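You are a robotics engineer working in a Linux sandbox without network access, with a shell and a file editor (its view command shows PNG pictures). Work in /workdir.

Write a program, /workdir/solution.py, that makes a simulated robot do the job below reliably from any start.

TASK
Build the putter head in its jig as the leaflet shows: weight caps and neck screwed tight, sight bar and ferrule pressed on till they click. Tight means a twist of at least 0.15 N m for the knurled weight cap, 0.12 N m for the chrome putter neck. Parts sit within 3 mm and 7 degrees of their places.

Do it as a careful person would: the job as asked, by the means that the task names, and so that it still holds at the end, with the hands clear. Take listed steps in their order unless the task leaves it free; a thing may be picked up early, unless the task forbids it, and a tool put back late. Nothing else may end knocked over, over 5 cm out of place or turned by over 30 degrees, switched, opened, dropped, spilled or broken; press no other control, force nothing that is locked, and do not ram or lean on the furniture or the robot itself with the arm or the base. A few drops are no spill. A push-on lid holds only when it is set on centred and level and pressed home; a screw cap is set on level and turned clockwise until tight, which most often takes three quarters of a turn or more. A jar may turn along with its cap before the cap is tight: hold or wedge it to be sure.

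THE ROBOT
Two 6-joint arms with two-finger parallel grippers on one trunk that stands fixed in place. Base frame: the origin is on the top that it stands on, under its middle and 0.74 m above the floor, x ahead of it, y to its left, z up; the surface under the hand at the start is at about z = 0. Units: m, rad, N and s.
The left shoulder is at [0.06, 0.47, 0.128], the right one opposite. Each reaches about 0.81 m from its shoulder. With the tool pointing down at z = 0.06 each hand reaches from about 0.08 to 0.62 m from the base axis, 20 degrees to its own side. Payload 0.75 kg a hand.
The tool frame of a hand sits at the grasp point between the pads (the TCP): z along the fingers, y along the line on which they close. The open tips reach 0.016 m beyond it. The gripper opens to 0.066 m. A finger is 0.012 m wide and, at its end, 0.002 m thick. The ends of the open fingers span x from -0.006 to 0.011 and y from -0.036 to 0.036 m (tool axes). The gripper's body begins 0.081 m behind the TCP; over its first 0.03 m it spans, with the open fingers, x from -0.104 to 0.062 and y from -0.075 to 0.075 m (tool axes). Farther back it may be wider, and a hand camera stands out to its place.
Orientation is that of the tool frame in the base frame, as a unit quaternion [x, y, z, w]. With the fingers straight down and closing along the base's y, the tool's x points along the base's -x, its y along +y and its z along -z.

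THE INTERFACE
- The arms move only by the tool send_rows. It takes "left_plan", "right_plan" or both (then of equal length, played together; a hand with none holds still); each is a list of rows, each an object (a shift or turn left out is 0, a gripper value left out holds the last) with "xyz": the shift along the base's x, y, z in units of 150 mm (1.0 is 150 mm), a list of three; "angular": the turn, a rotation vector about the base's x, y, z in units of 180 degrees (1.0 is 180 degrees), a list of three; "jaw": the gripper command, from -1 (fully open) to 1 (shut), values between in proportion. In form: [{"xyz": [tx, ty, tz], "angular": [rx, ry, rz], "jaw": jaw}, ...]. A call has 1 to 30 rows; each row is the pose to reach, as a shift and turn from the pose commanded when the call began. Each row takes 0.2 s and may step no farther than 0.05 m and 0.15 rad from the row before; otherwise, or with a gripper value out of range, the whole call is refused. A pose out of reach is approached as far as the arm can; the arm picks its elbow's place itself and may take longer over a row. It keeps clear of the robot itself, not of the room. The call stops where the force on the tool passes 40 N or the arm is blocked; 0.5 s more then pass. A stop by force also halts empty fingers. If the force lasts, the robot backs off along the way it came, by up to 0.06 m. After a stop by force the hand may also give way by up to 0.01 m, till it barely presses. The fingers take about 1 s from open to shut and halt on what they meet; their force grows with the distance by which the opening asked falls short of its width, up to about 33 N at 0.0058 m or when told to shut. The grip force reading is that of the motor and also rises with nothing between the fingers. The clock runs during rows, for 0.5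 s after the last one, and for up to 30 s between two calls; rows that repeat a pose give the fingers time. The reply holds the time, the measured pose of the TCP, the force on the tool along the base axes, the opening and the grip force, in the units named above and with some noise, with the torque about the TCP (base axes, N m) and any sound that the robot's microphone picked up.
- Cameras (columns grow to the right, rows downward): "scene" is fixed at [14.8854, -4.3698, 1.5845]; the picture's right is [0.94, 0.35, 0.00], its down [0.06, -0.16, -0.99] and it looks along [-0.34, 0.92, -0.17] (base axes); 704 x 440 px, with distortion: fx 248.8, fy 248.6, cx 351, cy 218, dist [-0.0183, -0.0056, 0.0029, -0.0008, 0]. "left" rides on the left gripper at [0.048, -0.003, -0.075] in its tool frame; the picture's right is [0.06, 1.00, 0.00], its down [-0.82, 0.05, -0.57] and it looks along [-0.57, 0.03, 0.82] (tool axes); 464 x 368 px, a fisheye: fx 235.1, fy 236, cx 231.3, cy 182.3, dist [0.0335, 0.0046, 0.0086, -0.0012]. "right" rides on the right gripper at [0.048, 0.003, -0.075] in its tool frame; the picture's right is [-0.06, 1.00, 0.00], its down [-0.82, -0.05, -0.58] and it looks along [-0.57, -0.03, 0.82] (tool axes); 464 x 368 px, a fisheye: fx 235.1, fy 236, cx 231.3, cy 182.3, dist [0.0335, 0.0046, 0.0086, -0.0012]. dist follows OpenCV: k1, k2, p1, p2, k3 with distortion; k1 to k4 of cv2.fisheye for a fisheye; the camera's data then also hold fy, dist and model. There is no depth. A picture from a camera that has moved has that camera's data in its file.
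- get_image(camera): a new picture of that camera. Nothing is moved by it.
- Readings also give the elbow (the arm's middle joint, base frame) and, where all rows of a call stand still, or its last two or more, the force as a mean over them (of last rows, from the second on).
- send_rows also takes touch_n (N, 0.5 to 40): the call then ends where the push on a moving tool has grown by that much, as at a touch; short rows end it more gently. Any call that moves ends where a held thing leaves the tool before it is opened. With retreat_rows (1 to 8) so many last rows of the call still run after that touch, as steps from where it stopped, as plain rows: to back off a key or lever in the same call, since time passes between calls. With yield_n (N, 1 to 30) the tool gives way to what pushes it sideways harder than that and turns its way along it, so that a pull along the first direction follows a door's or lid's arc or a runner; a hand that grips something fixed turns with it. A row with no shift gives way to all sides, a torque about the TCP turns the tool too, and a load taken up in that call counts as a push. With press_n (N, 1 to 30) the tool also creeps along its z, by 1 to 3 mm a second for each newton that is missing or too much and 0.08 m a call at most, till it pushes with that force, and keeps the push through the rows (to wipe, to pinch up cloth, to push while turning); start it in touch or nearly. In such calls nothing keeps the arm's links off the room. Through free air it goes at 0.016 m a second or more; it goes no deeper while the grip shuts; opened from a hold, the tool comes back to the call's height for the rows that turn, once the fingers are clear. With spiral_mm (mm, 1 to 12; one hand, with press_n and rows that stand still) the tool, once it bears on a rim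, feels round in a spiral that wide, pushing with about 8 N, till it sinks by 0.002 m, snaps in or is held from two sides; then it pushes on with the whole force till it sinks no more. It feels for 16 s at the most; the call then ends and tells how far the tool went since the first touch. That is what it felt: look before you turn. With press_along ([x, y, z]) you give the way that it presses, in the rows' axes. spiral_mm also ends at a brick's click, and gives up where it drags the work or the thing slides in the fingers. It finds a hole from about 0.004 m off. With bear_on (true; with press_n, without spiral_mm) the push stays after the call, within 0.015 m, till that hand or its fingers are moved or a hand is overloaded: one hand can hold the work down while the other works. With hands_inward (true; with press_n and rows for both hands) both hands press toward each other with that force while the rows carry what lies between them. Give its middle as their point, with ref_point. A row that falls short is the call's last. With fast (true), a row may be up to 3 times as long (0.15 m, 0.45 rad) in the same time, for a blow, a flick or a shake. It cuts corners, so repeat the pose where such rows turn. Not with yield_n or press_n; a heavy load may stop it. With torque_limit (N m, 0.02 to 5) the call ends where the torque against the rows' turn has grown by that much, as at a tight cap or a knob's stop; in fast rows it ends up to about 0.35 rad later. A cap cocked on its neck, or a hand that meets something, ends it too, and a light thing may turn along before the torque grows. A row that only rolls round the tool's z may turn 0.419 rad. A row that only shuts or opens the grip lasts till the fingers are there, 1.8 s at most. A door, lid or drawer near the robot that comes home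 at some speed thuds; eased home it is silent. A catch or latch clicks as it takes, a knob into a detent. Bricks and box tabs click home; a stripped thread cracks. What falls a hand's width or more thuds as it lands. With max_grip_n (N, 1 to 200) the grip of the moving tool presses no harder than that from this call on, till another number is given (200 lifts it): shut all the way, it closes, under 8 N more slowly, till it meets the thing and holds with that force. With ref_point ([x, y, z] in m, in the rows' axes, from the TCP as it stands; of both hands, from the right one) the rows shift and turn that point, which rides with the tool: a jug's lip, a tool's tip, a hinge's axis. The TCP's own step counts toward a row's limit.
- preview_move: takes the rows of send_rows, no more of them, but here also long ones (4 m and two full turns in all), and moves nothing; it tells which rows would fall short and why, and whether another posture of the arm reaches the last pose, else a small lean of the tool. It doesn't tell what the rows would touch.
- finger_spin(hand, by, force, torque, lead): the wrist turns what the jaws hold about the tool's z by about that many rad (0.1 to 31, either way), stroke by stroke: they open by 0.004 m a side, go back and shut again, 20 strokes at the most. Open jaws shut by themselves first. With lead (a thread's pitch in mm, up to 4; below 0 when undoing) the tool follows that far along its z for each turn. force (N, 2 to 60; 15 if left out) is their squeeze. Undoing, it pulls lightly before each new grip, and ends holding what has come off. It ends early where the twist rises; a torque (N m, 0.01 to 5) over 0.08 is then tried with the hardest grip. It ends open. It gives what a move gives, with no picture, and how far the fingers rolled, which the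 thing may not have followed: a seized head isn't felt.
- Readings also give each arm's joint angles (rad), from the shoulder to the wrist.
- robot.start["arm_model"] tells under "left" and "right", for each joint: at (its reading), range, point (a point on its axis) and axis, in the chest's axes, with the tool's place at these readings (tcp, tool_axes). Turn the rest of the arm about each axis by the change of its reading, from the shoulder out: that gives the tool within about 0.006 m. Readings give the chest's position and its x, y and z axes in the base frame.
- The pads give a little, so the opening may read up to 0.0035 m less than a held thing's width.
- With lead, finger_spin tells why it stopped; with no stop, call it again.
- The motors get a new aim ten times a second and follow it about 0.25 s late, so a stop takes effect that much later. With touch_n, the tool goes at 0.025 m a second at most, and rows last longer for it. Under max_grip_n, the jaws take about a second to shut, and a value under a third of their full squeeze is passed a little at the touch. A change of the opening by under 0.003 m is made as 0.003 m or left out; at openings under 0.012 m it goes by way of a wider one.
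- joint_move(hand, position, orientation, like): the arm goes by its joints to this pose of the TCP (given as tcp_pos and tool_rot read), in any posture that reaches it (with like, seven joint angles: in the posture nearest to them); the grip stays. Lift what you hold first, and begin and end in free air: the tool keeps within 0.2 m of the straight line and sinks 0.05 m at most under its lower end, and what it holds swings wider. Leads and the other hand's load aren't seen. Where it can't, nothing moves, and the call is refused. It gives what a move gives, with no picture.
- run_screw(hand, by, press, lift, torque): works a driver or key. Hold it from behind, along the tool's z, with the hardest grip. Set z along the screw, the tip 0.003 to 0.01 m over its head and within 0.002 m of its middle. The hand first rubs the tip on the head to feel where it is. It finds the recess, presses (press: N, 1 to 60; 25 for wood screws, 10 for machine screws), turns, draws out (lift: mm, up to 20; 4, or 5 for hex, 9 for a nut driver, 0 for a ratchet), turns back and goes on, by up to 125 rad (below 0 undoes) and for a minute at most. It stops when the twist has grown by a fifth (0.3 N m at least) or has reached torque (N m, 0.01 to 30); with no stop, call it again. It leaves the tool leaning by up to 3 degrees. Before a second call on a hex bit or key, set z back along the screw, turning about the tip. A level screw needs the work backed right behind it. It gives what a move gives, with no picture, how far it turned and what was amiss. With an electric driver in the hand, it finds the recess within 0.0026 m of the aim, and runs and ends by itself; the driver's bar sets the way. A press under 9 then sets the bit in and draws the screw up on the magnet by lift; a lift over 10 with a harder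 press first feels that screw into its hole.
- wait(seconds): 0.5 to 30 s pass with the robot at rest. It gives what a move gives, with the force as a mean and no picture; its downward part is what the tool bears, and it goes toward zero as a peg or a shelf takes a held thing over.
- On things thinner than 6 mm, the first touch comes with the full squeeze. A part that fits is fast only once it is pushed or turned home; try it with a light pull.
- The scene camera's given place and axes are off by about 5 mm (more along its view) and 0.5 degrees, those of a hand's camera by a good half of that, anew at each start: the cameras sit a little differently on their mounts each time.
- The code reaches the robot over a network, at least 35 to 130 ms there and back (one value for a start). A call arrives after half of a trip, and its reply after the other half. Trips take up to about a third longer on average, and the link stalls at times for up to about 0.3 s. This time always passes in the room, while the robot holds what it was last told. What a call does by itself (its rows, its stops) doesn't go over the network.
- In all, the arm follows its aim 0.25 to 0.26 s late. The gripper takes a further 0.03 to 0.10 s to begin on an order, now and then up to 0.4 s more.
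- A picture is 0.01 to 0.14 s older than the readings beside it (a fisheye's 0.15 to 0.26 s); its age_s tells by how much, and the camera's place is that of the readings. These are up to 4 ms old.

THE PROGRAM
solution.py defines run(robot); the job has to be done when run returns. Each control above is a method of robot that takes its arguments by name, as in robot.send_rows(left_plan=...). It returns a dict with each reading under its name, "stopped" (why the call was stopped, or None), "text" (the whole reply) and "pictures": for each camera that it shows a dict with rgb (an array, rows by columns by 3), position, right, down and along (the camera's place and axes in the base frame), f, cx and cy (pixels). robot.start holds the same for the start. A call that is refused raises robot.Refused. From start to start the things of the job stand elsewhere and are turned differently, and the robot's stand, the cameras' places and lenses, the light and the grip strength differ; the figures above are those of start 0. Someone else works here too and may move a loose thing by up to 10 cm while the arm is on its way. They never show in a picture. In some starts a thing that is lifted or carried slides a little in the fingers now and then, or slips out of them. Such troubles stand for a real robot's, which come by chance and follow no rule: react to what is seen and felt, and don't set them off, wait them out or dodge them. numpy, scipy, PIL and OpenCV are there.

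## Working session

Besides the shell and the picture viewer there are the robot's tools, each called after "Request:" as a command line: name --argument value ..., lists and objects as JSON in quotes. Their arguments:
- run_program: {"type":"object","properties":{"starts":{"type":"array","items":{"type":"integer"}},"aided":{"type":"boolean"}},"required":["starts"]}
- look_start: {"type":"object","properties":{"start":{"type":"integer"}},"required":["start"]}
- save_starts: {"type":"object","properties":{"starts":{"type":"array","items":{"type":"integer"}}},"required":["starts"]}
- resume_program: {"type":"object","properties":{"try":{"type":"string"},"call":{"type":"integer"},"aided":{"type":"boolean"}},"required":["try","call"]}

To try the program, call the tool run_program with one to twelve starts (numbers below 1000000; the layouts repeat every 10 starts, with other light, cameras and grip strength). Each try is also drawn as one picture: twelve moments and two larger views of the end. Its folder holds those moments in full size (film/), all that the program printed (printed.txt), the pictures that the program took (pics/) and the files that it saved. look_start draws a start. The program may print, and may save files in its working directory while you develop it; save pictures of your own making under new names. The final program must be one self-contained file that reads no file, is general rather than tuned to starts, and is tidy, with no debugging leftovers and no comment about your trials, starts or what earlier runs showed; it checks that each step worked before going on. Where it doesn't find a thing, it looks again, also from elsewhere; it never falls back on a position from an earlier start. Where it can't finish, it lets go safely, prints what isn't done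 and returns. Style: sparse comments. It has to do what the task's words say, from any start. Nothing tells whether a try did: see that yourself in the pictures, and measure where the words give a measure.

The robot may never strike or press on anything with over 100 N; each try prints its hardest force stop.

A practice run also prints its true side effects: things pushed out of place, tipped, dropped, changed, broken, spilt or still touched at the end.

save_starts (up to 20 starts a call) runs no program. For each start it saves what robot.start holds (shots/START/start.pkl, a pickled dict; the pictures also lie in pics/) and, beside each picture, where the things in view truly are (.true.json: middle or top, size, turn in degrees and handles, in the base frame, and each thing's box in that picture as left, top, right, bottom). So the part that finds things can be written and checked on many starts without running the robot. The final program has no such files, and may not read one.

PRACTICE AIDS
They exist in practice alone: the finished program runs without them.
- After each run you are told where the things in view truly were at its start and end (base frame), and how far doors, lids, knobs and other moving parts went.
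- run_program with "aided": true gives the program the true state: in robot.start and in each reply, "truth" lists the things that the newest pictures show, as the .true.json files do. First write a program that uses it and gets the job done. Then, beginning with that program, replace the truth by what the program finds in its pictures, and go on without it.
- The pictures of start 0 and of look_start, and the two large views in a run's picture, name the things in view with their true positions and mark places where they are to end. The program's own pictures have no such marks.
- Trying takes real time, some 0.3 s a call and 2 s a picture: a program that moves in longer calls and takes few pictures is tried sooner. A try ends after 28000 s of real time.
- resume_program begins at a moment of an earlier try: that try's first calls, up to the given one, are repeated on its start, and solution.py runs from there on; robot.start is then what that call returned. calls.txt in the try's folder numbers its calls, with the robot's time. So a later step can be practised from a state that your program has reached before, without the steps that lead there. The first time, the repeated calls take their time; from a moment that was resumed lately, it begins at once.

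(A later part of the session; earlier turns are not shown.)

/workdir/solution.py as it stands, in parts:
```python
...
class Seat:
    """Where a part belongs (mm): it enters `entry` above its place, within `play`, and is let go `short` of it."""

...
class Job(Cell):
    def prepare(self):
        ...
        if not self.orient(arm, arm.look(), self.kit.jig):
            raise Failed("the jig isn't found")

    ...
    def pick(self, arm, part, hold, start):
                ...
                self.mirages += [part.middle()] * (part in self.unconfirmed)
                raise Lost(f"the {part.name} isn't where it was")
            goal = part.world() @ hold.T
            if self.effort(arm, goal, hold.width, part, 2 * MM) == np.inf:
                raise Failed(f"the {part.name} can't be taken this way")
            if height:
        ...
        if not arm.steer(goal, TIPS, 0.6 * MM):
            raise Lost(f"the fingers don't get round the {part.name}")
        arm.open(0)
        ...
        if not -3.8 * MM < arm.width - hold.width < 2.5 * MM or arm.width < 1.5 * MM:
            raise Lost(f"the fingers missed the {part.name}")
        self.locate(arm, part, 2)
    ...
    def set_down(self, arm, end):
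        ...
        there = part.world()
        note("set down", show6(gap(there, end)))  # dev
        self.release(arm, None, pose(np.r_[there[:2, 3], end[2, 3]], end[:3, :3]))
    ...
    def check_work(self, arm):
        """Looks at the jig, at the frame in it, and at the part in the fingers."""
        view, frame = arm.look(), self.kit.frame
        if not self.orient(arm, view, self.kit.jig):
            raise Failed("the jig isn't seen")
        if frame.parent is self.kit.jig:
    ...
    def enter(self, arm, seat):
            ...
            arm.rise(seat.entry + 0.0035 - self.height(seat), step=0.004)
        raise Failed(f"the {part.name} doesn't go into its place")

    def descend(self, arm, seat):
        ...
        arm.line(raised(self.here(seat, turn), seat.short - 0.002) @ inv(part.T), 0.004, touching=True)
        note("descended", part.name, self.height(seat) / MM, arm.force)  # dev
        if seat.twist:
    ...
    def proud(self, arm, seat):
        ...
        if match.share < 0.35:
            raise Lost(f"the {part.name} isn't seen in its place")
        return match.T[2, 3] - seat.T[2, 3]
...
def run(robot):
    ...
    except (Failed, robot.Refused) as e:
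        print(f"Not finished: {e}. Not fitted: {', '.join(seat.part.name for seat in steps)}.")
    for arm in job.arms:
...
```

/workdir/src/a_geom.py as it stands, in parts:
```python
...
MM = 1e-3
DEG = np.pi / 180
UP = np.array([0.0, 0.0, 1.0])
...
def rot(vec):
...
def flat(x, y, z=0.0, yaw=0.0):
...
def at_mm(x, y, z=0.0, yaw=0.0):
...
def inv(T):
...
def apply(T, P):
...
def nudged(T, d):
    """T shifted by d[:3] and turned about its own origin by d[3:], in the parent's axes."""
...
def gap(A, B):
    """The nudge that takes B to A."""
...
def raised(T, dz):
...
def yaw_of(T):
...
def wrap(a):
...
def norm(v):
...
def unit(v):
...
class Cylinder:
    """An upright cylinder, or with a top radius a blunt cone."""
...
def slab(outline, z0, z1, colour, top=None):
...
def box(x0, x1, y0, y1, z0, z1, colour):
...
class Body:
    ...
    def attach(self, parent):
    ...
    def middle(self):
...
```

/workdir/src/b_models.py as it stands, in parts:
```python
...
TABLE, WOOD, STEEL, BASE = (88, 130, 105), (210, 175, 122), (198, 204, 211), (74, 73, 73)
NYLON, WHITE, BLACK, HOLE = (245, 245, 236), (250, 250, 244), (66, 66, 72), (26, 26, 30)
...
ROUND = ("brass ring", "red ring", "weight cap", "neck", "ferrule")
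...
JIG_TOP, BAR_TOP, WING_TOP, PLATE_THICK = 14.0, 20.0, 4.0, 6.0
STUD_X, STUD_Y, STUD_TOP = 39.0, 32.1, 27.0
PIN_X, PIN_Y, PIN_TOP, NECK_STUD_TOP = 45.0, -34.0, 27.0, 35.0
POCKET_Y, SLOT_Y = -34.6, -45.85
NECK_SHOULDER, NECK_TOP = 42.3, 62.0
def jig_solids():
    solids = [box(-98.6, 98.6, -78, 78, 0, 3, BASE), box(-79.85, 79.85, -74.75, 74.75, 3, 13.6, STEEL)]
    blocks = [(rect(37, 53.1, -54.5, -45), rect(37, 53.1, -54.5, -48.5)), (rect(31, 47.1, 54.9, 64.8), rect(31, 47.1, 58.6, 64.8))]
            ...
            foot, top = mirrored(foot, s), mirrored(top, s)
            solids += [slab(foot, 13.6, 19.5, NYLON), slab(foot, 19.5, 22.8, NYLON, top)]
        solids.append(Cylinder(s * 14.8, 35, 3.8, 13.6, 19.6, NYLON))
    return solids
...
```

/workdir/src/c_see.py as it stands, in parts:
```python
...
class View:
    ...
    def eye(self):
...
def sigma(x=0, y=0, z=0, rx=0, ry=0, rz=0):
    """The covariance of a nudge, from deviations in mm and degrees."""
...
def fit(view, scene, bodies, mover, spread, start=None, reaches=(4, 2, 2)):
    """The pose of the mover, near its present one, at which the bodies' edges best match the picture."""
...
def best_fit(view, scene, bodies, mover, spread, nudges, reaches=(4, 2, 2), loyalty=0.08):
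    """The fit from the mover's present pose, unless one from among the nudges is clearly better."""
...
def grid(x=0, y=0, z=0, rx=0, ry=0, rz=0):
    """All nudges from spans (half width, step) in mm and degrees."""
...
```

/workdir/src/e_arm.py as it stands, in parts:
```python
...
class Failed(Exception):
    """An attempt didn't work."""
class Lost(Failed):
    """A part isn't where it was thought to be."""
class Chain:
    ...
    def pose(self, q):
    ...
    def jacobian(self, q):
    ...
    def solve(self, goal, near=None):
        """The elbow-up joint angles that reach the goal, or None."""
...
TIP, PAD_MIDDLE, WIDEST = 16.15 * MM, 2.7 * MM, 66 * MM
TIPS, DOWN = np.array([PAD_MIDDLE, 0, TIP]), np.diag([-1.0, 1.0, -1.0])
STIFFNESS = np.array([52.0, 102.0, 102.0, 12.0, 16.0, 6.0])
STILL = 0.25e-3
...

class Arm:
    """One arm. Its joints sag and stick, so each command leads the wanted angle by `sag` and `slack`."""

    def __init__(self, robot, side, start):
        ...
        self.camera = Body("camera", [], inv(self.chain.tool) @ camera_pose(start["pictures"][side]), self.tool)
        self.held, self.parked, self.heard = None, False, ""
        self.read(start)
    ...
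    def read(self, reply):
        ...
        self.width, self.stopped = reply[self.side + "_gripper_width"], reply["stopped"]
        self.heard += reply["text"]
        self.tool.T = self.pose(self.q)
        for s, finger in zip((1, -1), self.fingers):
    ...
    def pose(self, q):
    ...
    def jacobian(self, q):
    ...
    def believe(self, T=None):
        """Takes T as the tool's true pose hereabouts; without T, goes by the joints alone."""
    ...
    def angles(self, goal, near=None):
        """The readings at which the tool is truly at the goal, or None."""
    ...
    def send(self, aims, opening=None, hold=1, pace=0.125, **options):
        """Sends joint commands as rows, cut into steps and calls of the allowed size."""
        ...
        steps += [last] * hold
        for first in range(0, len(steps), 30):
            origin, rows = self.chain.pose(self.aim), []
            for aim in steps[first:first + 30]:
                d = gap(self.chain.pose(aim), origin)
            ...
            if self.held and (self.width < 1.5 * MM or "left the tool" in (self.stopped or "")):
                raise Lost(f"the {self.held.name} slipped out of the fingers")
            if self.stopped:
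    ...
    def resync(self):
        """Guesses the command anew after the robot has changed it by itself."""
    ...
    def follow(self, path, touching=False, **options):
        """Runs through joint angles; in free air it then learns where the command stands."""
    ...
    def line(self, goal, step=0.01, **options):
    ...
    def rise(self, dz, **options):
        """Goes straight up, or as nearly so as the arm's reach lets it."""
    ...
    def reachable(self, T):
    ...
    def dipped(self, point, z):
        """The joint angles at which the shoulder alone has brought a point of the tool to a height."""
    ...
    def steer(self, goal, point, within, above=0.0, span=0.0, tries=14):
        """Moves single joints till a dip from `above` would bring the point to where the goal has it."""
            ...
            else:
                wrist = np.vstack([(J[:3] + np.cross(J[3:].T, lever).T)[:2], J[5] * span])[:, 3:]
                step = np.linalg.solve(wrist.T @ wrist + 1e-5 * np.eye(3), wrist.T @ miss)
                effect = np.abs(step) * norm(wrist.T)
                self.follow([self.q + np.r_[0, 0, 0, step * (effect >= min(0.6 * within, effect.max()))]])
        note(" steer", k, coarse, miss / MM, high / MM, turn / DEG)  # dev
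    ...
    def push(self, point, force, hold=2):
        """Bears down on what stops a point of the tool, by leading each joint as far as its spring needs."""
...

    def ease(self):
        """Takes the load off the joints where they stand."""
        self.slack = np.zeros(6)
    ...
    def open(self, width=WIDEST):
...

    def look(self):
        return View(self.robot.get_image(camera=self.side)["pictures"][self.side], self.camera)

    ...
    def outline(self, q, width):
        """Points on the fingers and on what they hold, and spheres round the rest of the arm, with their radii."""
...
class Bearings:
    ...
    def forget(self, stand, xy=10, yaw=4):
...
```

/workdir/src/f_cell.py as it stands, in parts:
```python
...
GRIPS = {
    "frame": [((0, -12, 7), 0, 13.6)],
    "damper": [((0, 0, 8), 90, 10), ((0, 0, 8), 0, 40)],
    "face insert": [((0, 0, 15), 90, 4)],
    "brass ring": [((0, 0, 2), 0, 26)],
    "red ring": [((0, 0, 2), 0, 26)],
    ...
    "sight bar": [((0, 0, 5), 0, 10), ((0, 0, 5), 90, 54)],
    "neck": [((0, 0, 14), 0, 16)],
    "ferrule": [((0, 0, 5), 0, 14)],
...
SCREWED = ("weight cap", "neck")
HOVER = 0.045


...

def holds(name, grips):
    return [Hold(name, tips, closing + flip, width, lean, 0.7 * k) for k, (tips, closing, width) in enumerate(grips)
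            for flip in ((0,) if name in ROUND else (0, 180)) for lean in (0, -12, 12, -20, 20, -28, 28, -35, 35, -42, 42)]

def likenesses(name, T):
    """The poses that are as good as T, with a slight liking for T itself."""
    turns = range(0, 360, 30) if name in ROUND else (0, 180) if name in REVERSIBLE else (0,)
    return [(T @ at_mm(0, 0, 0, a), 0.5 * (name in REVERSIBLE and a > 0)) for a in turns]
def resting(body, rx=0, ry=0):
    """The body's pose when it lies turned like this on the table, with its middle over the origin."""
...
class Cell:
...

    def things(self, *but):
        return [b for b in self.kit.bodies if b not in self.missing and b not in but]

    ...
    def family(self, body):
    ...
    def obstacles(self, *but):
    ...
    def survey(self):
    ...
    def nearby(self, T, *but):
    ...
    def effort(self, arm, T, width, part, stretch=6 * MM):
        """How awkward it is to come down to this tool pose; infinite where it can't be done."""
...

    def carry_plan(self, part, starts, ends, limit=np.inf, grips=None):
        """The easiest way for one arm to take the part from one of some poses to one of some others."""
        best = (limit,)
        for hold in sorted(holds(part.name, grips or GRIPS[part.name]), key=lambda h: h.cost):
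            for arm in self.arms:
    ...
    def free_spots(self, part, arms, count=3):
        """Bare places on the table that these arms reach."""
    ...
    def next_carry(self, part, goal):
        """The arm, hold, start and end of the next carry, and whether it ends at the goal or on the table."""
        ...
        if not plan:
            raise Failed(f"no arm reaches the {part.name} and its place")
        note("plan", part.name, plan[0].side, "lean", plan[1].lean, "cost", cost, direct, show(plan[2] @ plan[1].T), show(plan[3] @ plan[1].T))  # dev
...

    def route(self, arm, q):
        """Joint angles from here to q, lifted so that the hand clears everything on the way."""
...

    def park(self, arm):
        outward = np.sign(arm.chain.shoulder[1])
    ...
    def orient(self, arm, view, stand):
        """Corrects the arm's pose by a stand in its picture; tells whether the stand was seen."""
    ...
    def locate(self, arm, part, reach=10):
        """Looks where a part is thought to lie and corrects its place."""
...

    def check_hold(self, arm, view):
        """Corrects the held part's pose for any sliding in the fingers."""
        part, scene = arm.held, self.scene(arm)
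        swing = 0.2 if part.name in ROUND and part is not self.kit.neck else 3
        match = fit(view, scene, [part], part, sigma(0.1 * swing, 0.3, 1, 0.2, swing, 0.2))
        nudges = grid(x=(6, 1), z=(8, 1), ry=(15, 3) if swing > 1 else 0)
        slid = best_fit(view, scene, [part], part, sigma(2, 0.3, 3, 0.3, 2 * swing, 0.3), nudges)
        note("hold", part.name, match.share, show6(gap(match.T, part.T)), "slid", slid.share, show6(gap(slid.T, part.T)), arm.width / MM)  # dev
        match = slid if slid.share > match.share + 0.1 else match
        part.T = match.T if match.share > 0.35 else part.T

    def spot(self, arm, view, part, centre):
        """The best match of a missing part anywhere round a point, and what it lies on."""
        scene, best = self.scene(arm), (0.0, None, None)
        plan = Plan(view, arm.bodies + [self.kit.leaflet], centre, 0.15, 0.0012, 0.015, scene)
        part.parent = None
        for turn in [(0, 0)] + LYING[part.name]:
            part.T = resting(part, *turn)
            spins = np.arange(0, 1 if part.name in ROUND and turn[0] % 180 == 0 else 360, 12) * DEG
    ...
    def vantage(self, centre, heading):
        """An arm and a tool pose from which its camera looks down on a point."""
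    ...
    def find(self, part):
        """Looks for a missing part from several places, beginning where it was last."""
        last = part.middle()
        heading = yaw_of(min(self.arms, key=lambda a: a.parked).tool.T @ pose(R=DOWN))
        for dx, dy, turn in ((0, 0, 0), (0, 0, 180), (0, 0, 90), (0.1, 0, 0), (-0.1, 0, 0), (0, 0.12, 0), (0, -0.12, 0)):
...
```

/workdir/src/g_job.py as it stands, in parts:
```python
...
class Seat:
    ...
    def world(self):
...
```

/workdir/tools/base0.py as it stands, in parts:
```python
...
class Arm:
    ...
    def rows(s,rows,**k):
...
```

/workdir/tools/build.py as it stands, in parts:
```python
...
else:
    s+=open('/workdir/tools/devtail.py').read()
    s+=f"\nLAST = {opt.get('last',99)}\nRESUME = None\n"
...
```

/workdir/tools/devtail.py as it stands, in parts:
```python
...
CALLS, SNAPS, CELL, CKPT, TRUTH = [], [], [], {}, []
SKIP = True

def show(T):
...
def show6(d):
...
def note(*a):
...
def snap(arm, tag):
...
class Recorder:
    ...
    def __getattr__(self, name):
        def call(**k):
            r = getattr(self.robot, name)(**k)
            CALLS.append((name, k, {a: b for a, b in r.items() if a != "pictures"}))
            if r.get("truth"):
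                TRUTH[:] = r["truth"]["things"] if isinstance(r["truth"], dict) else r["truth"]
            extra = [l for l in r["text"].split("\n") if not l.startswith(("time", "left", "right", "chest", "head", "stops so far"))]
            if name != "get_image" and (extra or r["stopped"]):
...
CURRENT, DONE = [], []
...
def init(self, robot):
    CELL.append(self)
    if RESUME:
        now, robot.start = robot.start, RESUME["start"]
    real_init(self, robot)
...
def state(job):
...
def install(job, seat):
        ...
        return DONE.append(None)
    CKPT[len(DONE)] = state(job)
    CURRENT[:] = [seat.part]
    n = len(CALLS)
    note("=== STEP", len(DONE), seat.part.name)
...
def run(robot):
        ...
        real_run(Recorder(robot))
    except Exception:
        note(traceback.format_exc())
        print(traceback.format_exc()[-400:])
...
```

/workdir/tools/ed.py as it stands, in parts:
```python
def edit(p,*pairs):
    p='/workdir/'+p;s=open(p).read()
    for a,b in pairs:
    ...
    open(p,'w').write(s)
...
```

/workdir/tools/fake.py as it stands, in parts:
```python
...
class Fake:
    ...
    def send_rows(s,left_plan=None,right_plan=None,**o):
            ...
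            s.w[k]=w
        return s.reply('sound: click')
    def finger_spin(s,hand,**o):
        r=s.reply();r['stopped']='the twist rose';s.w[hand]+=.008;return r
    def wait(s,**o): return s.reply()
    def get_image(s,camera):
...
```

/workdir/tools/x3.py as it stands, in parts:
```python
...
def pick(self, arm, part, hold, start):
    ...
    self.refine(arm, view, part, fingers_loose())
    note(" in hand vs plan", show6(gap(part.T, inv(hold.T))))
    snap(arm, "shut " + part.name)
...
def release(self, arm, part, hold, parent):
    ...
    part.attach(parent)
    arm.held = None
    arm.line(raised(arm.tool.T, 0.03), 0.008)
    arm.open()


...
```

```bash
cd /workdir && cp -r src /tmp/src_before_012 && python3 - <<'E'
import sys;sys.path.insert(0,'tools')
from ed import *
# 1 jig down 0.5
edit('src/b_models.py',
 ('box(-79.85, 79.85, -74.75, 74.75, 3, 13.6, STEEL)','box(-79.85, 79.85, -74.75, 74.75, 3, 13.1, STEEL)'),
 ('[slab(foot, 13.6, 19.5, NYLON), slab(foot, 19.5, 22.8, NYLON, top)]','[slab(foot, 13.1, 19, NYLON), slab(foot, 19, 22.3, NYLON, top)]'),
 ('Cylinder(s * 14.8, 35, 3.8, 13.6, 19.6, NYLON)','Cylinder(s * 14.8, 35, 3.8, 13.1, 19.1, NYLON)'),
 ('box(-98.6, 98.6, -78, 78, 0, 3, BASE)','box(-98.6, 98.6, -78, 78, 0, 2.5, BASE)'),
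 ('74.75, 3, 13.1','74.75, 2.5, 13.1'))
edit('src/e_arm.py',
 ('STIFFNESS = np.array([52.0, 102.0, 102.0, 12.0, 16.0, 6.0])','STIFFNESS, ROLL = np.array([117.0, 230.0, 230.0, 27.0, 36.0, 13.5]), np.eye(6)[5]'),
 ('self.held, self.parked, self.heard = None, False, ""','self.held, self.parked, self.clicked = None, False, False'),
 ('        self.heard += reply["text"]\n','        self.clicked |= any(sound in str(reply.get("heard")) for sound in ("snap", "click"))\n'),
 ('for first in range(0, len(steps), 30):','for first in range(0, len(steps), 24):'),
 ('steps[first:first + 30]','steps[first:first + 24]'),
 ('''                raise Lost(f"the {self.held.name} slipped out of the fingers")''',
  '''                part, self.held = self.held, None
                raise Lost(f"the {part.name} slipped out of the fingers")'''),
 ('''                wrist = np.vstack([(J[:3] + np.cross(J[3:].T, lever).T)[:2], J[5] * span])[:, 3:]
                step = np.linalg.solve(wrist.T @ wrist + 1e-5 * np.eye(3), wrist.T @ miss)
                effect = np.abs(step) * norm(wrist.T)
''','''                step, effect = wrist_step(J, lever, span, miss)
'''),
 ('''class Arm:
''','''def wrist_step(J, lever, span, shift):
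    """The wrist's turns that shift a point level (x, y, and yaw times span), and how much each of them does."""
    wrist = np.vstack([(J[:3] + np.cross(J[3:].T, lever).T)[:2], J[5] * span])[:, 3:]
    step = np.linalg.solve(wrist.T @ wrist + 1e-5 * np.eye(3), wrist.T @ shift)
    return step, np.abs(step) * norm(wrist.T)


class Arm:
'''),
 ('''    def ease(self):
''','''    def wiggle(self, point, first, last):
        """Leads a point of the tool round a level spiral, from one radius (mm) to another, and back to the middle."""
        T, J = self.jacobian(self.q)
        ring = [np.array([np.cos(k * np.pi / 4), np.sin(k * np.pi / 4), 0]) * r * MM for k, r in enumerate(np.linspace(first, last, 22))]
        self.send([self.aim + np.r_[0, 0, 0, wrist_step(J, T[:3, :3] @ point, 0.1, shift)[0]] for shift in ring] + [self.aim])

    def twist(self, angle, **options):
        """Rolls the wrist; tells the torque that its spring carries then."""
        self.send([self.aim + ROLL * angle], **options)
        return np.sign(angle) * (self.aim[5] - self.q[5]) * STIFFNESS[5]

    def ease(self):
'''))
between('src/f_cell.py','    def route(self, arm, q):','    def park(self, arm):','''    def climb(self, arm, q):
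        """Joint angles from q straight up, till the hand and its load are above all that stands close by."""
        T, P = arm.pose(q), arm.outline(q, arm.width)[0]
        low = np.vstack([P[P[:, 2] < P[:, 2].min() + 0.015], apply(T, TIPS)])
        tops = np.vstack([apply(b.world(), b.corners) for b in self.things(arm.held)])
        close = norm(tops[:, None, :2] - low[:, :2]).min(1) < 0.02
        need, path = tops[close, 2].max(initial=0) + 0.008 - low[:, 2].min(), [q]
        for dz in np.arange(0.01, need + 0.009, 0.01):
            step = arm.angles(arm.reachable(raised(T, dz)), path[-1])
            path += [] if step is None else [step]
        return path

    def route(self, arm, goal):
        """Joint angles from here to the goal's, lifted so that the hand clears everything on the way."""
        up, down = self.climb(arm, arm.q), self.climb(arm, goal)[::-1]
        begin, end, things, best = up[-1], down[0], self.obstacles(arm.held), (-np.inf, None)
        for lift, pull in ((0, 0), (0.015, 0), (0.03, 0), (0.06, 0.03), (0.1, 0.06), (0.16, 0.1), (0.24, 0.12)):
            path = []
            for k in np.linspace(0, 1, int(np.abs(end - begin).max() / 0.1) + 5)[1:-1]:
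                step = begin + k * (end - begin)
                T, arch = arm.pose(step), min(1.0, 4 * k, 4 * (1 - k))
                T[2, 3] = max(T[2, 3], arm.pose(begin)[2, 3] * (1 - k) + arm.pose(end)[2, 3] * k) + lift * arch
                T[:3, 3] += unit((arm.chain.shoulder - T[:3, 3]) * [1, 1, 0]) * pull * arch
                lifted = arm.angles(arm.reachable(T), step)
                path.append(step if lifted is None else lifted)
            checks = np.vstack([np.linspace(a, b, 3)[1:] for a, b in zip([begin] + path, path + [end])])
            room = np.array([min(arm.room(c, arm.width, things)) for c in checks])
            margin = (room - np.minimum(0.02, np.linspace(room[0], room[-1], len(room)) - 0.004)).min()
            if margin > best[0]:
                best = (margin, path)
            if margin >= 0:
                break
        note("route", arm.side, lift, best[0] / MM, room.min() / MM, len(up), len(down))  # dev
        return up[1:] + best[1] + down

    def travel(self, arm, goal, opening=None):
        other = self.arms[arm is self.arms[0]]
        if not other.parked:
            self.park(other)
        if norm(goal[:3, 3] - arm.tool.T[:3, 3]) > 0.06:
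            arm.believe()
        q, arm.parked = arm.angles(arm.reachable(goal)), False
        if q is None:
            raise Failed(f"the {arm.side} arm can't reach")
        arm.follow(self.route(arm, q), opening=opening, hold=2)

''')
between('src/f_cell.py','    def check_hold(self, arm, view):','    def spot(','''    def check_hold(self, arm, view):
        """Corrects the held part's pose for any sliding in the fingers, which is mostly downward."""
        part, scene = arm.held, self.scene(arm)
        swing = 0.2 if part.name in ROUND and part is not self.kit.neck else 3
        down = np.r_[-arm.tool.T[2, :3], 0, 0, 0]
        nudges = grid(z=(8, 1), ry=(15, 3) if swing > 1 else 0)
        nudges = nudges * [1, 1, 0, 1, 1, 1] + np.outer(nudges[:, 2], down)
        spread = sigma(0.1 * swing, 0.3, 0, 0.2, swing, 0.2) + np.outer(down, down) * MM ** 2
        match = best_fit(view, scene, [part], part, spread, nudges, loyalty=0.1)
        note("hold", part.name, match.share, show6(gap(match.T, part.T)), arm.width / MM)  # dev
        if match.share < 0.45:
            nudges = grid(x=(6, 1), z=(8, 1), ry=(15, 3) if swing > 1 else 0)
            slid = best_fit(view, scene, [part], part, sigma(2, 0.3, 3, 0.3, 2 * swing, 0.3), nudges)
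            note(" slid?", slid.share, show6(gap(slid.T, part.T)))  # dev
            match = slid if slid.share > match.share + 0.15 else match
        part.T = match.T if match.share > 0.35 else part.T

''')
edit('src/f_cell.py',('"neck": [((0, 0, 14), 0, 16)],','"neck": [((0, 0, 3), 0, 16)],'),
 ('turns = range(0, 360, 30) if name in ROUND','turns = range(0, 360, 60 if name == "neck" else 30) if name in ROUND'))
E
grep -n "neck" runs/011_start{1,7,8}/notes.txt | grep -E "truth (locate)" | cut -c1-220 | head; python3 - <<'E'
import json
for s in (1,2,3,4,5,6,7,8,9,10,11):
    t=json.load(open(f'/workdir/shots/{s}/pics/000_scene.true.json'));t=t['things'] if isinstance(t,dict) else t
    print(s,[(x['name'][:14],x['yaw'],x['size']) for x in t if 'neck' in x['name'] or 'board' in x['name']])
E
```

```text
runs/011_start1/notes.txt:1323:#1005   truth locate neck (316.8 -443.9 8.0 y83.2 t0.0) true [ 313. -446.   39.] yaw -97.0 tilt 0, est-true [ 3.8  2.1 -0.2]
runs/011_start1/notes.txt:1326:#1007   truth locate neck (316.7 -443.9 8.0 y83.3 t0.0) true [ 313. -446.   39.] yaw -97.0 tilt 0, est-true [ 3.7  2.1 -0.3]
runs/011_start1/notes.txt:1331:#1014   truth locate neck (316.8 -444.0 8.0 y83.3 t0.0) true [ 313. -446.   39.] yaw -97.0 tilt 0, est-true [ 3.8  2.  -0.2]
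runs/011_start7/notes.txt:2476:#3270   truth locate neck (342.0 -403.3 8.0 y103.3 t0.0) true [ 344. -402.   39.] yaw -77.0 tilt 0, est-true [-2.  -1.3 -0.2]
runs/011_start7/notes.txt:2479:#3272   truth locate neck (342.0 -403.3 8.0 y103.3 t0.0) true [ 344. -402.   39.] yaw -77.0 tilt 0, est-true [-2.  -1.3 -0.2]
runs/011_start7/notes.txt:2484:#3276   truth locate neck (342.0 -403.4 8.0 y103.2 t0.0) true [ 344. -403.   39.] yaw -77.0 tilt 0, est-true [-2.  -0.4 -0.2]
runs/011_start8/notes.txt:2148:#3161   truth locate neck (296.2 -413.5 8.0 y106.8 t0.0) true [ 295. -412.   39.] yaw -73.0 tilt 0, est-true [ 1.2 -1.5 -0.2]
runs/011_start8/notes.txt:2151:#3163   truth locate neck (296.2 -413.5 8.0 y106.8 t0.0) true [ 295. -412.   39.] yaw -73.0 tilt 0, est-true [ 1.2 -1.5 -0.3]
runs/011_start8/notes.txt:2156:#3168   truth locate neck (296.3 -413.6 8.0 y106.7 t0.0) true [ 295. -413.   39.] yaw -73.0 tilt 0, est-true [ 1.3 -0.6 -0.3]
runs/011_start8/notes.txt:2185:#3190   truth locate neck (253.6 -175.8 43.6 y149.9 t0.1) true [ 252. -175.   74.] yaw 85.0 tilt 0, est-true [ 1.6 -0.8  0.4]
1 [('chrome putter ', -97.0, [0.016, 0.018, 0.062]), ('wooden peg boa', -97.0, [0.23, 0.175, 0.015])]
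2 [('chrome putter ', -77.0, [0.016, 0.018, 0.062]), ('wooden peg boa', -77.0, [0.23, 0.175, 0.015])]
3 [('chrome putter ', -90.0, [0.016, 0.018, 0.062]), ('wooden peg boa', -90.0, [0.23, 0.175, 0.015])]
4 [('chrome putter ', -88.0, [0.016, 0.018, 0.062]), ('wooden peg boa', -88.0, [0.23, 0.175, 0.015])]
5 [('chrome putter ', -91.0, [0.016, 0.018, 0.062]), ('wooden peg boa', -91.0, [0.23, 0.175, 0.015])]
6 [('chrome putter ', -84.0, [0.016, 0.018, 0.062]), ('wooden peg boa', -84.0, [0.23, 0.175, 0.015])]
7 [('chrome putter ', -76.0, [0.016, 0.018, 0.062]), ('wooden peg boa', -76.0, [0.23, 0.175, 0.015])]
8 [('chrome putter ', -73.0, [0.016, 0.018, 0.062]), ('wooden peg boa', -73.0, [0.23, 0.175, 0.015])]
9 [('chrome putter ', -95.0, [0.016, 0.018, 0.062]), ('wooden peg boa', -95.0, [0.23, 0.175, 0.015])]
10 [('chrome putter ', 65.0, [0.016, 0.018, 0.062]), ('wooden peg boa', 65.0, [0.23, 0.175, 0.015])]
11 [('chrome putter ', -97.0, [0.016, 0.018, 0.062]), ('wooden peg boa', -97.0, [0.23, 0.175, 0.015])]
```

```bash
cd /workdir && cat > src/g_job.py <<'E'


# ---------------------------------------------------------------- the job

class Seat:
    """Where a part belongs (mm): it enters `entry` above its place, within `play`, and is let go `short` of it."""

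    def __init__(self, part, base, place, entry, play, short=0, lead=(0, 0, 0), second=None, twist=None, clicks=False):
        self.part, self.base, self.T = part, base, at_mm(*place)
        self.entry, self.play, self.short, self.lead = entry * MM, play * MM, short * MM, np.array(lead) * MM
        self.second, self.twist, self.clicks = second and second * MM, twist, clicks
        self.filled, self.loose = False, bool(twist or clicks)

    def world(self):
        return self.base.world() @ self.T

    def height(self):
        """How far the part is above its place."""
        return (apply(self.part.world(), self.lead) - apply(self.world(), self.lead))[2]

    def astray(self):
        return norm((apply(self.part.world(), self.lead) - apply(self.world(), self.lead))[:2])

    def here(self, turn=0.0):
        """The seat's pose, slid to where the part has entered and turned about that point."""
        R, at = rot(UP * turn) @ self.world()[:3, :3], apply(self.part.world(), self.lead)
        return pose(np.r_[at[:2], self.world()[2, 3]] - R @ self.lead, R)


def leaflet_steps(kit):
    frame, deck = kit.frame, BAR_TOP + PLATE_THICK
    steps = [Seat(frame, kit.jig, (0, 5, JIG_TOP), 9, 1.4),
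             Seat(kit.damper, frame, (0, POCKET_Y, 6), 14, 1.0, short=7),
             Seat(kit.insert, frame, (0, SLOT_Y, 3), 17, 0.6, short=4)]
    for pair, z, twist in ((kit.brass, WING_TOP, None), (kit.red, WING_TOP + 8, None), (kit.caps, WING_TOP + 16, 0.15)):
        steps += [Seat(part, frame, (s * STUD_X, STUD_Y, z), STUD_TOP - z, 1.1, twist=twist) for part, s in zip(pair, (1, -1))]
    return steps + [
        Seat(kit.plate, frame, (0, PIN_Y, BAR_TOP), NECK_STUD_TOP - BAR_TOP, 1.0, lead=(PIN_X, 0, 0), second=PIN_TOP - BAR_TOP),
        Seat(kit.bar, frame, (0, PIN_Y + 45, deck), 2.4, 0.6, clicks=True),
        Seat(kit.neck, frame, (PIN_X, PIN_Y, deck), NECK_STUD_TOP - deck, 1.1, twist=0.12),
        Seat(kit.ferrule, frame, (PIN_X, PIN_Y, deck + NECK_SHOULDER), NECK_TOP - NECK_SHOULDER, 0.8, clicks=True)]


HOPS = [(0, 0)] + [(r * np.cos(a * DEG), r * np.sin(a * DEG)) for r, angles in (
    (1.2, (0, 180, 60, 240, 120, 300)), (2.4, (0, 180)), (2.1, (30, 210, 330, 150, 90, 270))) for a in angles]


class Job(Cell):
    def prepare(self):
        self.survey()
        arm, T = self.vantage(self.kit.jig.T[:3, 3], 0.0)
        self.travel(arm, T, WIDEST)
        if not self.orient(arm, arm.look(), self.kit.jig):
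            raise Failed("the jig isn't found")

    def install(self, seat):
        """Gets one part fast in its seat, going on from wherever it lies when something goes wrong."""
        trouble = None
        for _ in range(10):
            try:
                if not seat.filled:
                    self.bring(seat)
                if seat.filled:
                    return self.finish(seat)
            except (Failed, self.robot.Refused) as e:
                trouble = e
                note("TROUBLE", seat.part.name, repr(e))  # dev
                self.recover(seat, isinstance(e, Lost))
        raise Failed(str(trouble))

    def bring(self, seat):
        """Carries the part into its seat, or to a place on the table from which that can be done."""
        part = seat.part
        if part in self.missing:
            self.find(part)
        arm, hold, start, end, direct = self.next_carry(part, raised(seat.world(), seat.short))
        self.grip(arm, part, hold, start)
        arm.held = part
        arm.rise(0.012, step=0.004)
        arm.rise(0.015)
        if not direct:
            return self.set_down(arm, end)
        seat.T = inv(seat.base.world()) @ raised(end, -seat.short)
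        self.enter(arm, seat)
        seat.filled, seat.loose = True, bool(seat.twist or seat.clicks and not arm.clicked)
        if seat.twist and not hold.lean:
            self.screw(arm, seat)
        else:
            self.release(arm, seat)

    def finish(self, seat):
        """Fastens a part that is in its seat, and makes sure that it is home."""
        part = seat.part
        if seat.loose and seat.twist:
            starts = likenesses(part.name, part.world())
            _, *plan = self.carry_plan(part, starts, starts, leans=[0])
            if not plan:
                raise Failed(f"no arm reaches the {part.name} from above")
            self.grip(plan[0], part, plan[1], plan[2])
            self.screw(plan[0], seat)
        if seat.loose:
            self.tamp(seat)
        proud = self.proud(seat)
        if seat.short and proud > 1.2 * MM:
            proud = min(self.tamp(seat), self.proud(seat))
        if seat.loose or proud > 3 * MM and not (seat.twist or seat.clicks):
            seat.filled = False
            raise Failed(f"the {part.name} isn't home")
        part.T = seat.T

    def recover(self, seat, lost):
        """Empties the hand and takes it up from the work."""
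        arm = self.busy()
        try:
            if arm.held and not lost and not seat.filled:
                arm.rise(0.03)
                self.put_aside(arm)
        except (Failed, self.robot.Refused):
            lost = True
        if seat.filled and not lost:
            seat.part.parent, seat.part.T = seat.base, seat.T
        elif lost:
            seat.filled = False
            seat.part.attach(None)
            self.missing.add(seat.part)
        try:
            arm.held = None
            arm.ease()
            arm.open(min(WIDEST, arm.width + 8 * MM))
            arm.rise(max(0.005, 0.08 - arm.tool.T[2, 3]))
        except (Failed, self.robot.Refused):
            arm.resync()

    # ------------------------------------------------------------ taking and setting down

    def grip(self, arm, part, hold, start):
        part.place(start)
        self.travel(arm, raised(start @ hold.T, HOVER), WIDEST)
        for height in (0.02, 0):
            if not self.locate(arm, part):
                self.mirages += [part.middle()] * (part in self.unconfirmed)
                raise Lost(f"the {part.name} isn't where it was")
            goal = part.world() @ hold.T
            if self.effort(arm, goal, hold.width, part, 2 * MM) == np.inf:
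                raise Failed(f"the {part.name} can't be taken this way")
            if height:
                arm.line(raised(goal, height))
        self.unconfirmed.discard(part)
        openings = np.minimum(hold.width + np.array([12, 8, 5]) * MM, WIDEST)
        arm.open(max(openings, key=lambda w: min(arm.room(arm.angles(goal), w, self.nearby(goal, part))[0], 1.5 * MM)))
        arm.line(goal, 0.008)
        if not arm.steer(goal, TIPS, 0.6 * MM):
            raise Lost(f"the fingers don't get round the {part.name}")
        self.shut(arm, part, hold.width)
        self.locate(arm, part, 2)
        part.attach(arm.tool)
        note(" in hand vs plan", show6(gap(part.T, inv(hold.T))))  # dev

    def shut(self, arm, part, width):
        arm.open(0)
        note("shut", arm.width / MM, arm.force)  # dev
        if not -3.8 * MM < arm.width - width < 2.8 * MM or arm.width < 1.5 * MM:
            raise Lost(f"the fingers missed the {part.name}")

    def set_down(self, arm, end):
        part = arm.held
        self.travel(arm, raised(end, 0.02) @ inv(part.T))
        self.check_hold(arm, arm.look())
        snap(arm, "down " + part.name)  # dev
        arm.line(raised(end, 0.005) @ inv(part.T))
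        arm.line(raised(end, -0.005) @ inv(part.T), 0.003, touching=True)
        note("set down", show6(gap(part.world(), end)))  # dev
        there = pose(np.r_[part.world()[:2, 3], end[2, 3]], end[:3, :3])
        arm.let_go()
        part.parent, part.T = None, there
        arm.rise(0.028, step=0.007)
        if part in self.landmarks:
            self.bearings.forget(part, 4, 2)

    def put_aside(self, arm):
        part = arm.held
        ends = [flat(x, y, 0, yaw_of(part.world())) @ resting(part) for x, y, _ in self.free_spots(part, [arm], 6)]
        self.set_down(arm, min(ends, key=lambda T: self.effort(arm, raised(T, 2 * MM) @ inv(part.T), arm.width, part)))

    def release(self, arm, seat):
        """Leaves the part in its seat."""
        proud = seat.height() if seat.loose else 0.0
        arm.let_go()
        seat.part.parent, seat.part.T = seat.base, raised(seat.T, max(proud, 0.0))
        arm.rise(0.028, step=0.007)

    # ------------------------------------------------------------ seating

    def check_work(self, arm):
        """Looks at the jig, at the frame in it, and at the part in the fingers."""
        view, frame = arm.look(), self.kit.frame
        if not self.orient(arm, view, self.kit.jig):
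            raise Failed("the jig isn't seen")
        if frame.parent is self.kit.jig:
            match = fit(view, self.scene(arm), self.family(frame), frame, sigma(0.2, 0.2, rz=0.2), reaches=(2, 2))
            frame.T = match.T if match.share > 0.4 else frame.T
            note(" frame", match.share, show(frame.T))  # dev
        if arm.held:
            self.check_hold(arm, view)
            snap(arm, "over " + arm.held.name)  # dev
        return view

    def probe(self, arm, seat, place, entry, span, depth, wiggles=()):
        """Aims the held part at a place and lets it down; tells whether it sank by `depth` below `entry`."""
        part = arm.held
        goal, point = raised(place, entry) @ inv(part.T), apply(part.T, seat.lead)
        arm.steer(goal, point, max(0.3 * MM, seat.play / 3), 0.003, span)
        arm.follow([arm.dipped(point, apply(goal, point)[2] - d * MM) for d in (-1, 2, 5)], touching=True)
        note("PROBE", part.name, show6(gap(place, seat.world())), "->", show6(gap(part.world(), raised(seat.world(), entry))), arm.force)  # dev
        for radii in wiggles:
            if entry - seat.height() > depth or seat.astray() > 3 * MM:
                break
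            arm.wiggle(point, *radii)
            note(" WIGGLE", radii, show6(gap(part.world(), raised(seat.world(), entry))), arm.force)  # dev
        return entry - seat.height() > depth and seat.astray() < 4 * MM

    def enter(self, arm, seat):
        """Brings the held part over its seat, and feels about till it goes in."""
        part, bar = arm.held, arm.held is self.kit.bar
        self.travel(arm, raised(seat.world(), seat.entry + 0.02) @ inv(part.T))
        for height in (0.009, 0.003):
            self.check_work(arm)
            arm.line(raised(seat.world(), seat.entry + height) @ inv(part.T))
        across = yaw_of(arm.tool.T @ pose(R=DOWN)) + np.pi / 2 * (bar or part is self.kit.insert)
        span = 0 if part.name in ROUND else 0.06 if seat.second else 0.03
        depth = -2 * MM if bar else 1.8 * MM if seat.twist else 2.2 * MM
        arm.clicked = False
        for k, hop in enumerate(HOPS):
            if k % 2 == 0:
                self.check_work(arm)
            place = nudged(seat.world(), np.r_[rot(UP * across) @ [*hop, 0] * seat.play, 0, 0, 0])
            sunk = self.probe(arm, seat, place, seat.entry, span, depth, ((1, 3), (3, 4.5)))
            if (sunk and self.descend(arm, seat)) or (seat.clicks and arm.clicked):
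                return
            arm.ease()
            arm.rise(seat.entry + 0.0035 - seat.height(), step=0.004)
        raise Failed(f"the {part.name} doesn't go into its place")

    def descend(self, arm, seat):
        """Takes a part that has entered down to its place; tells whether it may be let go."""
        part = arm.held
        if part is self.kit.bar:
            return self.press(arm, part.T[:3, 3], lambda: arm.clicked, (8, 13, 19, 26), seat.height)
        if seat.second:
            for turn in (0, 0.7, -0.7, 1.4, -1.4, None):
                if turn is None:
                    return False
                place = seat.here(turn * DEG)
                arm.line(raised(place, seat.second + 0.003) @ inv(part.T), 0.004, touching=True)
                if self.probe(arm, seat, place, seat.second, 0.09, 2.2 * MM):
                    break
        turn = wrap(yaw_of(part.world()) - yaw_of(seat.world()))
        arm.line(raised(seat.here(turn), seat.short - 0.002) @ inv(part.T), 0.004, touching=True)
        note("descended", part.name, seat.height() / MM, arm.force)  # dev
        if seat.twist:
            return seat.height() < seat.entry - 1.8 * MM
        if seat.clicks:
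            self.press(arm, part.T[:3, 3], lambda: arm.clicked, (14, 20, 26), seat.height)
            return seat.height() < 6 * MM
        enough = seat.short + (2 * MM if seat.short else 1.2 * MM)
        self.press(arm, part.T[:3, 3], lambda: seat.height() < enough, (9, 14, 20) if seat.short else (8, 13), seat.height)
        return seat.height() < enough + 1.2 * MM

    def press(self, arm, point, done, forces, height):
        """Bears down with growing force till it is done, or the fingers have slid past the part."""
        for force in forces:
            if done() or height() < -2 * MM or not arm.push(point, force):
                break
            note(" push", force, height() / MM, arm.force, arm.width / MM)  # dev
        return done()

    def screw(self, arm, seat):
        """Turns the gripped part clockwise in strokes of the wrist, till it bears well over the twist that it needs."""
        part, width = seat.part, GRIPS[seat.part.name][0][2] * MM
        way = -np.sign(arm.jacobian(arm.q)[1][5, 5])
        first, last = self.roll_range(arm, part, width + 10 * MM)[::int(way)]
        arm.held = None
        for _ in range(8):
            arm.push(TIPS, 6)
            while seat.loose and way * (last - arm.q[5]) > 0.1:
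                twist = arm.twist(way * min(0.3, way * (last - arm.q[5])))
                note(" twist", arm.q[5], twist, arm.torque, "h", seat.height() / MM, seat.astray() / MM, arm.force, arm.width / MM)  # dev
                seat.loose = twist < seat.twist + 0.17
            if not seat.loose:
                for _ in range(EXTRA[0]):  # dev
                    twist = arm.twist(way * 0.1)  # dev
                    note(" extra", arm.q[5], twist, arm.torque, "h", seat.height() / MM, seat.astray() / MM, arm.force, arm.width / MM)  # dev
                return self.release(arm, seat)
            q = arm.q - ROLL * way * (way * (arm.q[5] - first) // (60 * DEG) * 60 * DEG)
            part.attach(seat.base)
            arm.let_go(10 * MM)
            arm.follow([q])
            arm.steer(arm.pose(q), TIPS, MM)
            self.shut(arm, part, width)
            part.attach(arm.tool)
        raise Failed(f"the {part.name} doesn't get tight")

    def roll_range(self, arm, part, width):
        """The wrist angles between which the hand can roll here without meeting anything."""
        things, ends = self.nearby(arm.tool.T, part), []
        for step in (-0.15, 0.15):
            q = arm.q.copy()
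            while abs(q[5] + step) < 2.8 and arm.room(q + ROLL * step, width, things)[1] > min(8 * MM, arm.room(q, width, things)[1] - 1e-5):
                q[5] += step
            ends.append(q[5])
        note("roll range", ends, arm.q[5])  # dev
        return ends

    def proud(self, seat):
        """How far a part that was let go stands above its place; where it isn't seen, it looks from elsewhere."""
        arm, part = self.busy(), seat.part
        part.T = seat.T
        arm.open()
        for turn in (0, 90, -90):
            if turn:
                arm, T = self.vantage(part.middle(), yaw_of(arm.tool.T @ pose(R=DOWN)) + turn * DEG)
                self.travel(arm, T, WIDEST)
            nudges = grid(z=(12, 1)) + np.eye(6)[2] * 10 * MM
            match = best_fit(self.check_work(arm), self.scene(arm), [part], part, sigma(0.6, 0.6, 3, 0.3, 0.3, 0.3), nudges, loyalty=0.12)
            note("PROUD", part.name, match.share, show6(gap(match.T, seat.T)))  # dev
            snap(arm, "free " + part.name)  # dev
            if match.share > 0.35:
                part.T = match.T
                return seat.height()
        if (seat.twist or seat.clicks) and not seat.loose:
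            return 0.0
        raise Lost(f"the {part.name} isn't seen in its place")

    def tamp(self, seat):
        """Pushes a part home with the fingertips; tells how far above its place it then stands."""
        part, poses = seat.part, likenesses(seat.part.name, seat.part.world())
        top, width = part.corners[:, 2].max() / MM, 9 * (part is self.kit.ferrule)
        _, *plan = self.carry_plan(part, poses, poses, grips=[((0, 0, top + 1), 0, width)])
        if not plan:
            raise Failed(f"no arm reaches the {part.name}")
        arm, hold, start, _ = plan
        part.place(start)
        self.travel(arm, raised(start @ hold.T, 0.015), hold.width)
        self.check_work(arm)
        goal = raised(part.world() @ hold.T, 0.002)
        arm.line(goal)
        arm.steer(goal, TIPS, 0.6 * MM)
        home = raised(goal, -0.003 - seat.height())
        arm.clicked = False
        arm.line(raised(home, -0.002), 0.003, touching=True)

        def height():
            return arm.tool.T[2, 3] - home[2, 3]
        note("tamp", show6(gap(arm.tool.T, home)), arm.force)  # dev
        self.press(arm, TIPS, lambda: arm.clicked if seat.clicks else height() < 0.7 * MM, (12, 19, 26, 33), height)
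        seat.loose, left = seat.clicks and not arm.clicked, height()
        arm.ease()
        arm.rise(0.03)
        return left


def run(robot):
    job = Job(robot)
    steps = leaflet_steps(job.kit)
    try:
        job.prepare()
        while steps:
            job.install(steps[0])
            steps.pop(0)
    except (Failed, robot.Refused) as e:
        print(f"Not finished: {e}. Not fitted: {', '.join(seat.part.name for seat in steps)}.")
    try:
        for arm in job.arms:
            if not arm.parked:
                job.park(arm)
    except (Failed, robot.Refused) as e:
        print(f"The arms aren't parked: {e}.")
E
python3 - <<'E'
import sys;sys.path.insert(0,'/workdir/tools')
from ed import *
edit('src/e_arm.py',('''    def look(self):
''','''    def let_go(self, wider=8 * MM):
        self.held = None
        self.ease()
        self.open(min(WIDEST, self.width + wider))

    def look(self):
'''))
edit('src/g_job.py',('''            arm.held = None
            arm.ease()
            arm.open(min(WIDEST, arm.width + 8 * MM))
''','''            arm.let_go()
'''))
edit('src/f_cell.py',
 ('def holds(name, grips):','def holds(name, grips, leans):'),
 ('for lean in (0, -12, 12, -20, 20, -28, 28, -35, 35, -42, 42)]','for lean in leans]'),
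 ('HOVER = 0.045\n','LEANS = (0, -12, 12, -20, 20, -28, 28, -35, 35, -42, 42)\nHOVER = 0.045\n'),
 ('limit=np.inf, grips=None):','limit=np.inf, grips=None, leans=LEANS):'),
 ('holds(part.name, grips or GRIPS[part.name])','holds(part.name, grips or GRIPS[part.name], leans)'),
 ('''    def things(self, *but):
''','''    def busy(self):
        return min(self.arms, key=lambda arm: arm.parked)

    def things(self, *but):
'''),
 ('min(self.arms, key=lambda a: a.parked).tool.T','self.busy().tool.T'))
edit('tools/devtail.py',('SKIP = True','SKIP, BUDGET, EXTRA = False, 1000, [0]\n\n\nclass Spent(BaseException):\n    pass'),
 ('''            r = getattr(self.robot, name)(**k)
''','''            if len(CALLS) > BUDGET:
                raise Spent()
            r = getattr(self.robot, name)(**k)
'''),
 ('    except Exception:\n','    except (Exception, Spent):\n'),
 ('''    CELL.append(self)
''','''    CELL.append(self)
    EXTRA[0] = 4 * (int(abs(robot.start["left_tcp_pos"][0]) * 1e4 + 0.5) % 2)
'''),
 ('''("time", "left", "right", "chest", "head", "stops so far")''','''("time", "left", "right", "chest", "head ", "stops so far")'''),
 ('''    CKPT[len(DONE)] = state(job)
''','''    CKPT[len(DONE)] = state(job)
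    pickle.dump(dict(calls=CALLS, snaps=SNAPS, start=job.robot.start, ckpt=CKPT), open("log.pkl", "wb"))
'''))
edit('tools/fake.py',("        return s.reply('sound: click')","""        r=s.reply();r['heard']='snap'
        if G.CURRENT and G.CURRENT[0].name in G.SCREWED and abs(last[5])>.09 and 'jaw' not in rows[-1] and arm.width<.026 and not arm.held:
            s.turned=getattr(s,'turned',0)+abs(last[5])
            if s.turned>9:
                s.q[k][5]-=np.sign(aim[5]-arm.aim[5])*.03;r=s.reply();s.turned=0
        return r"""),
 ("    def finger_spin(s,hand,**o):\n        r=s.reply();r['stopped']='the twist rose';s.w[hand]+=.008;return r\n",""))
E
python3 tools/build.py dev && time python3 tools/fake.py 1 && grep -E "TROUBLE|FAILED|STEP|roll range|Traceback" /tmp/fake/notes.txt | cut -c1-200
```

```text
1940 lines
frame:24 dampe:25 face :26 brass:26 brass:24 red r:24 red r:24 weigh:73 weigh:71 crown:48 sight:25 neck:47 ferru:24 calls 465 pics 96 cpu 75
#3 === STEP 0 frame
#27 === STEP 1 damper
#52 === STEP 2 face insert
#78 === STEP 3 brass ring
#104 === STEP 4 brass ring
#128 === STEP 5 red ring
#152 === STEP 6 red ring
#176 === STEP 7 weight cap
#195 roll range [-2.74, 2.66] -0.19
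#249 === STEP 8 weight cap
#268 roll range [-2.78, 2.77] -0.08
#320 === STEP 9 crown plate
#368 === STEP 10 sight bar
#393 === STEP 11 neck
#412 roll range [-2.77, 2.78] -0.07
#440 === STEP 12 ferrule
real	0m46.585s
user	1m13.938s
sys	0m1.371s
```

```bash
cd /workdir && python3 - <<'E'
import sys;sys.path.insert(0,'/workdir/tools')
from ed import *
edit('src/g_job.py',('''        arm = self.busy()
        try:
            if arm.held and not lost''','''        arm, lost = self.busy(), lost and not (seat.filled and seat.twist)
        try:
            if arm.held and not lost'''))
E
python3 tools/build.py dev
```

```text
1940 lines
```

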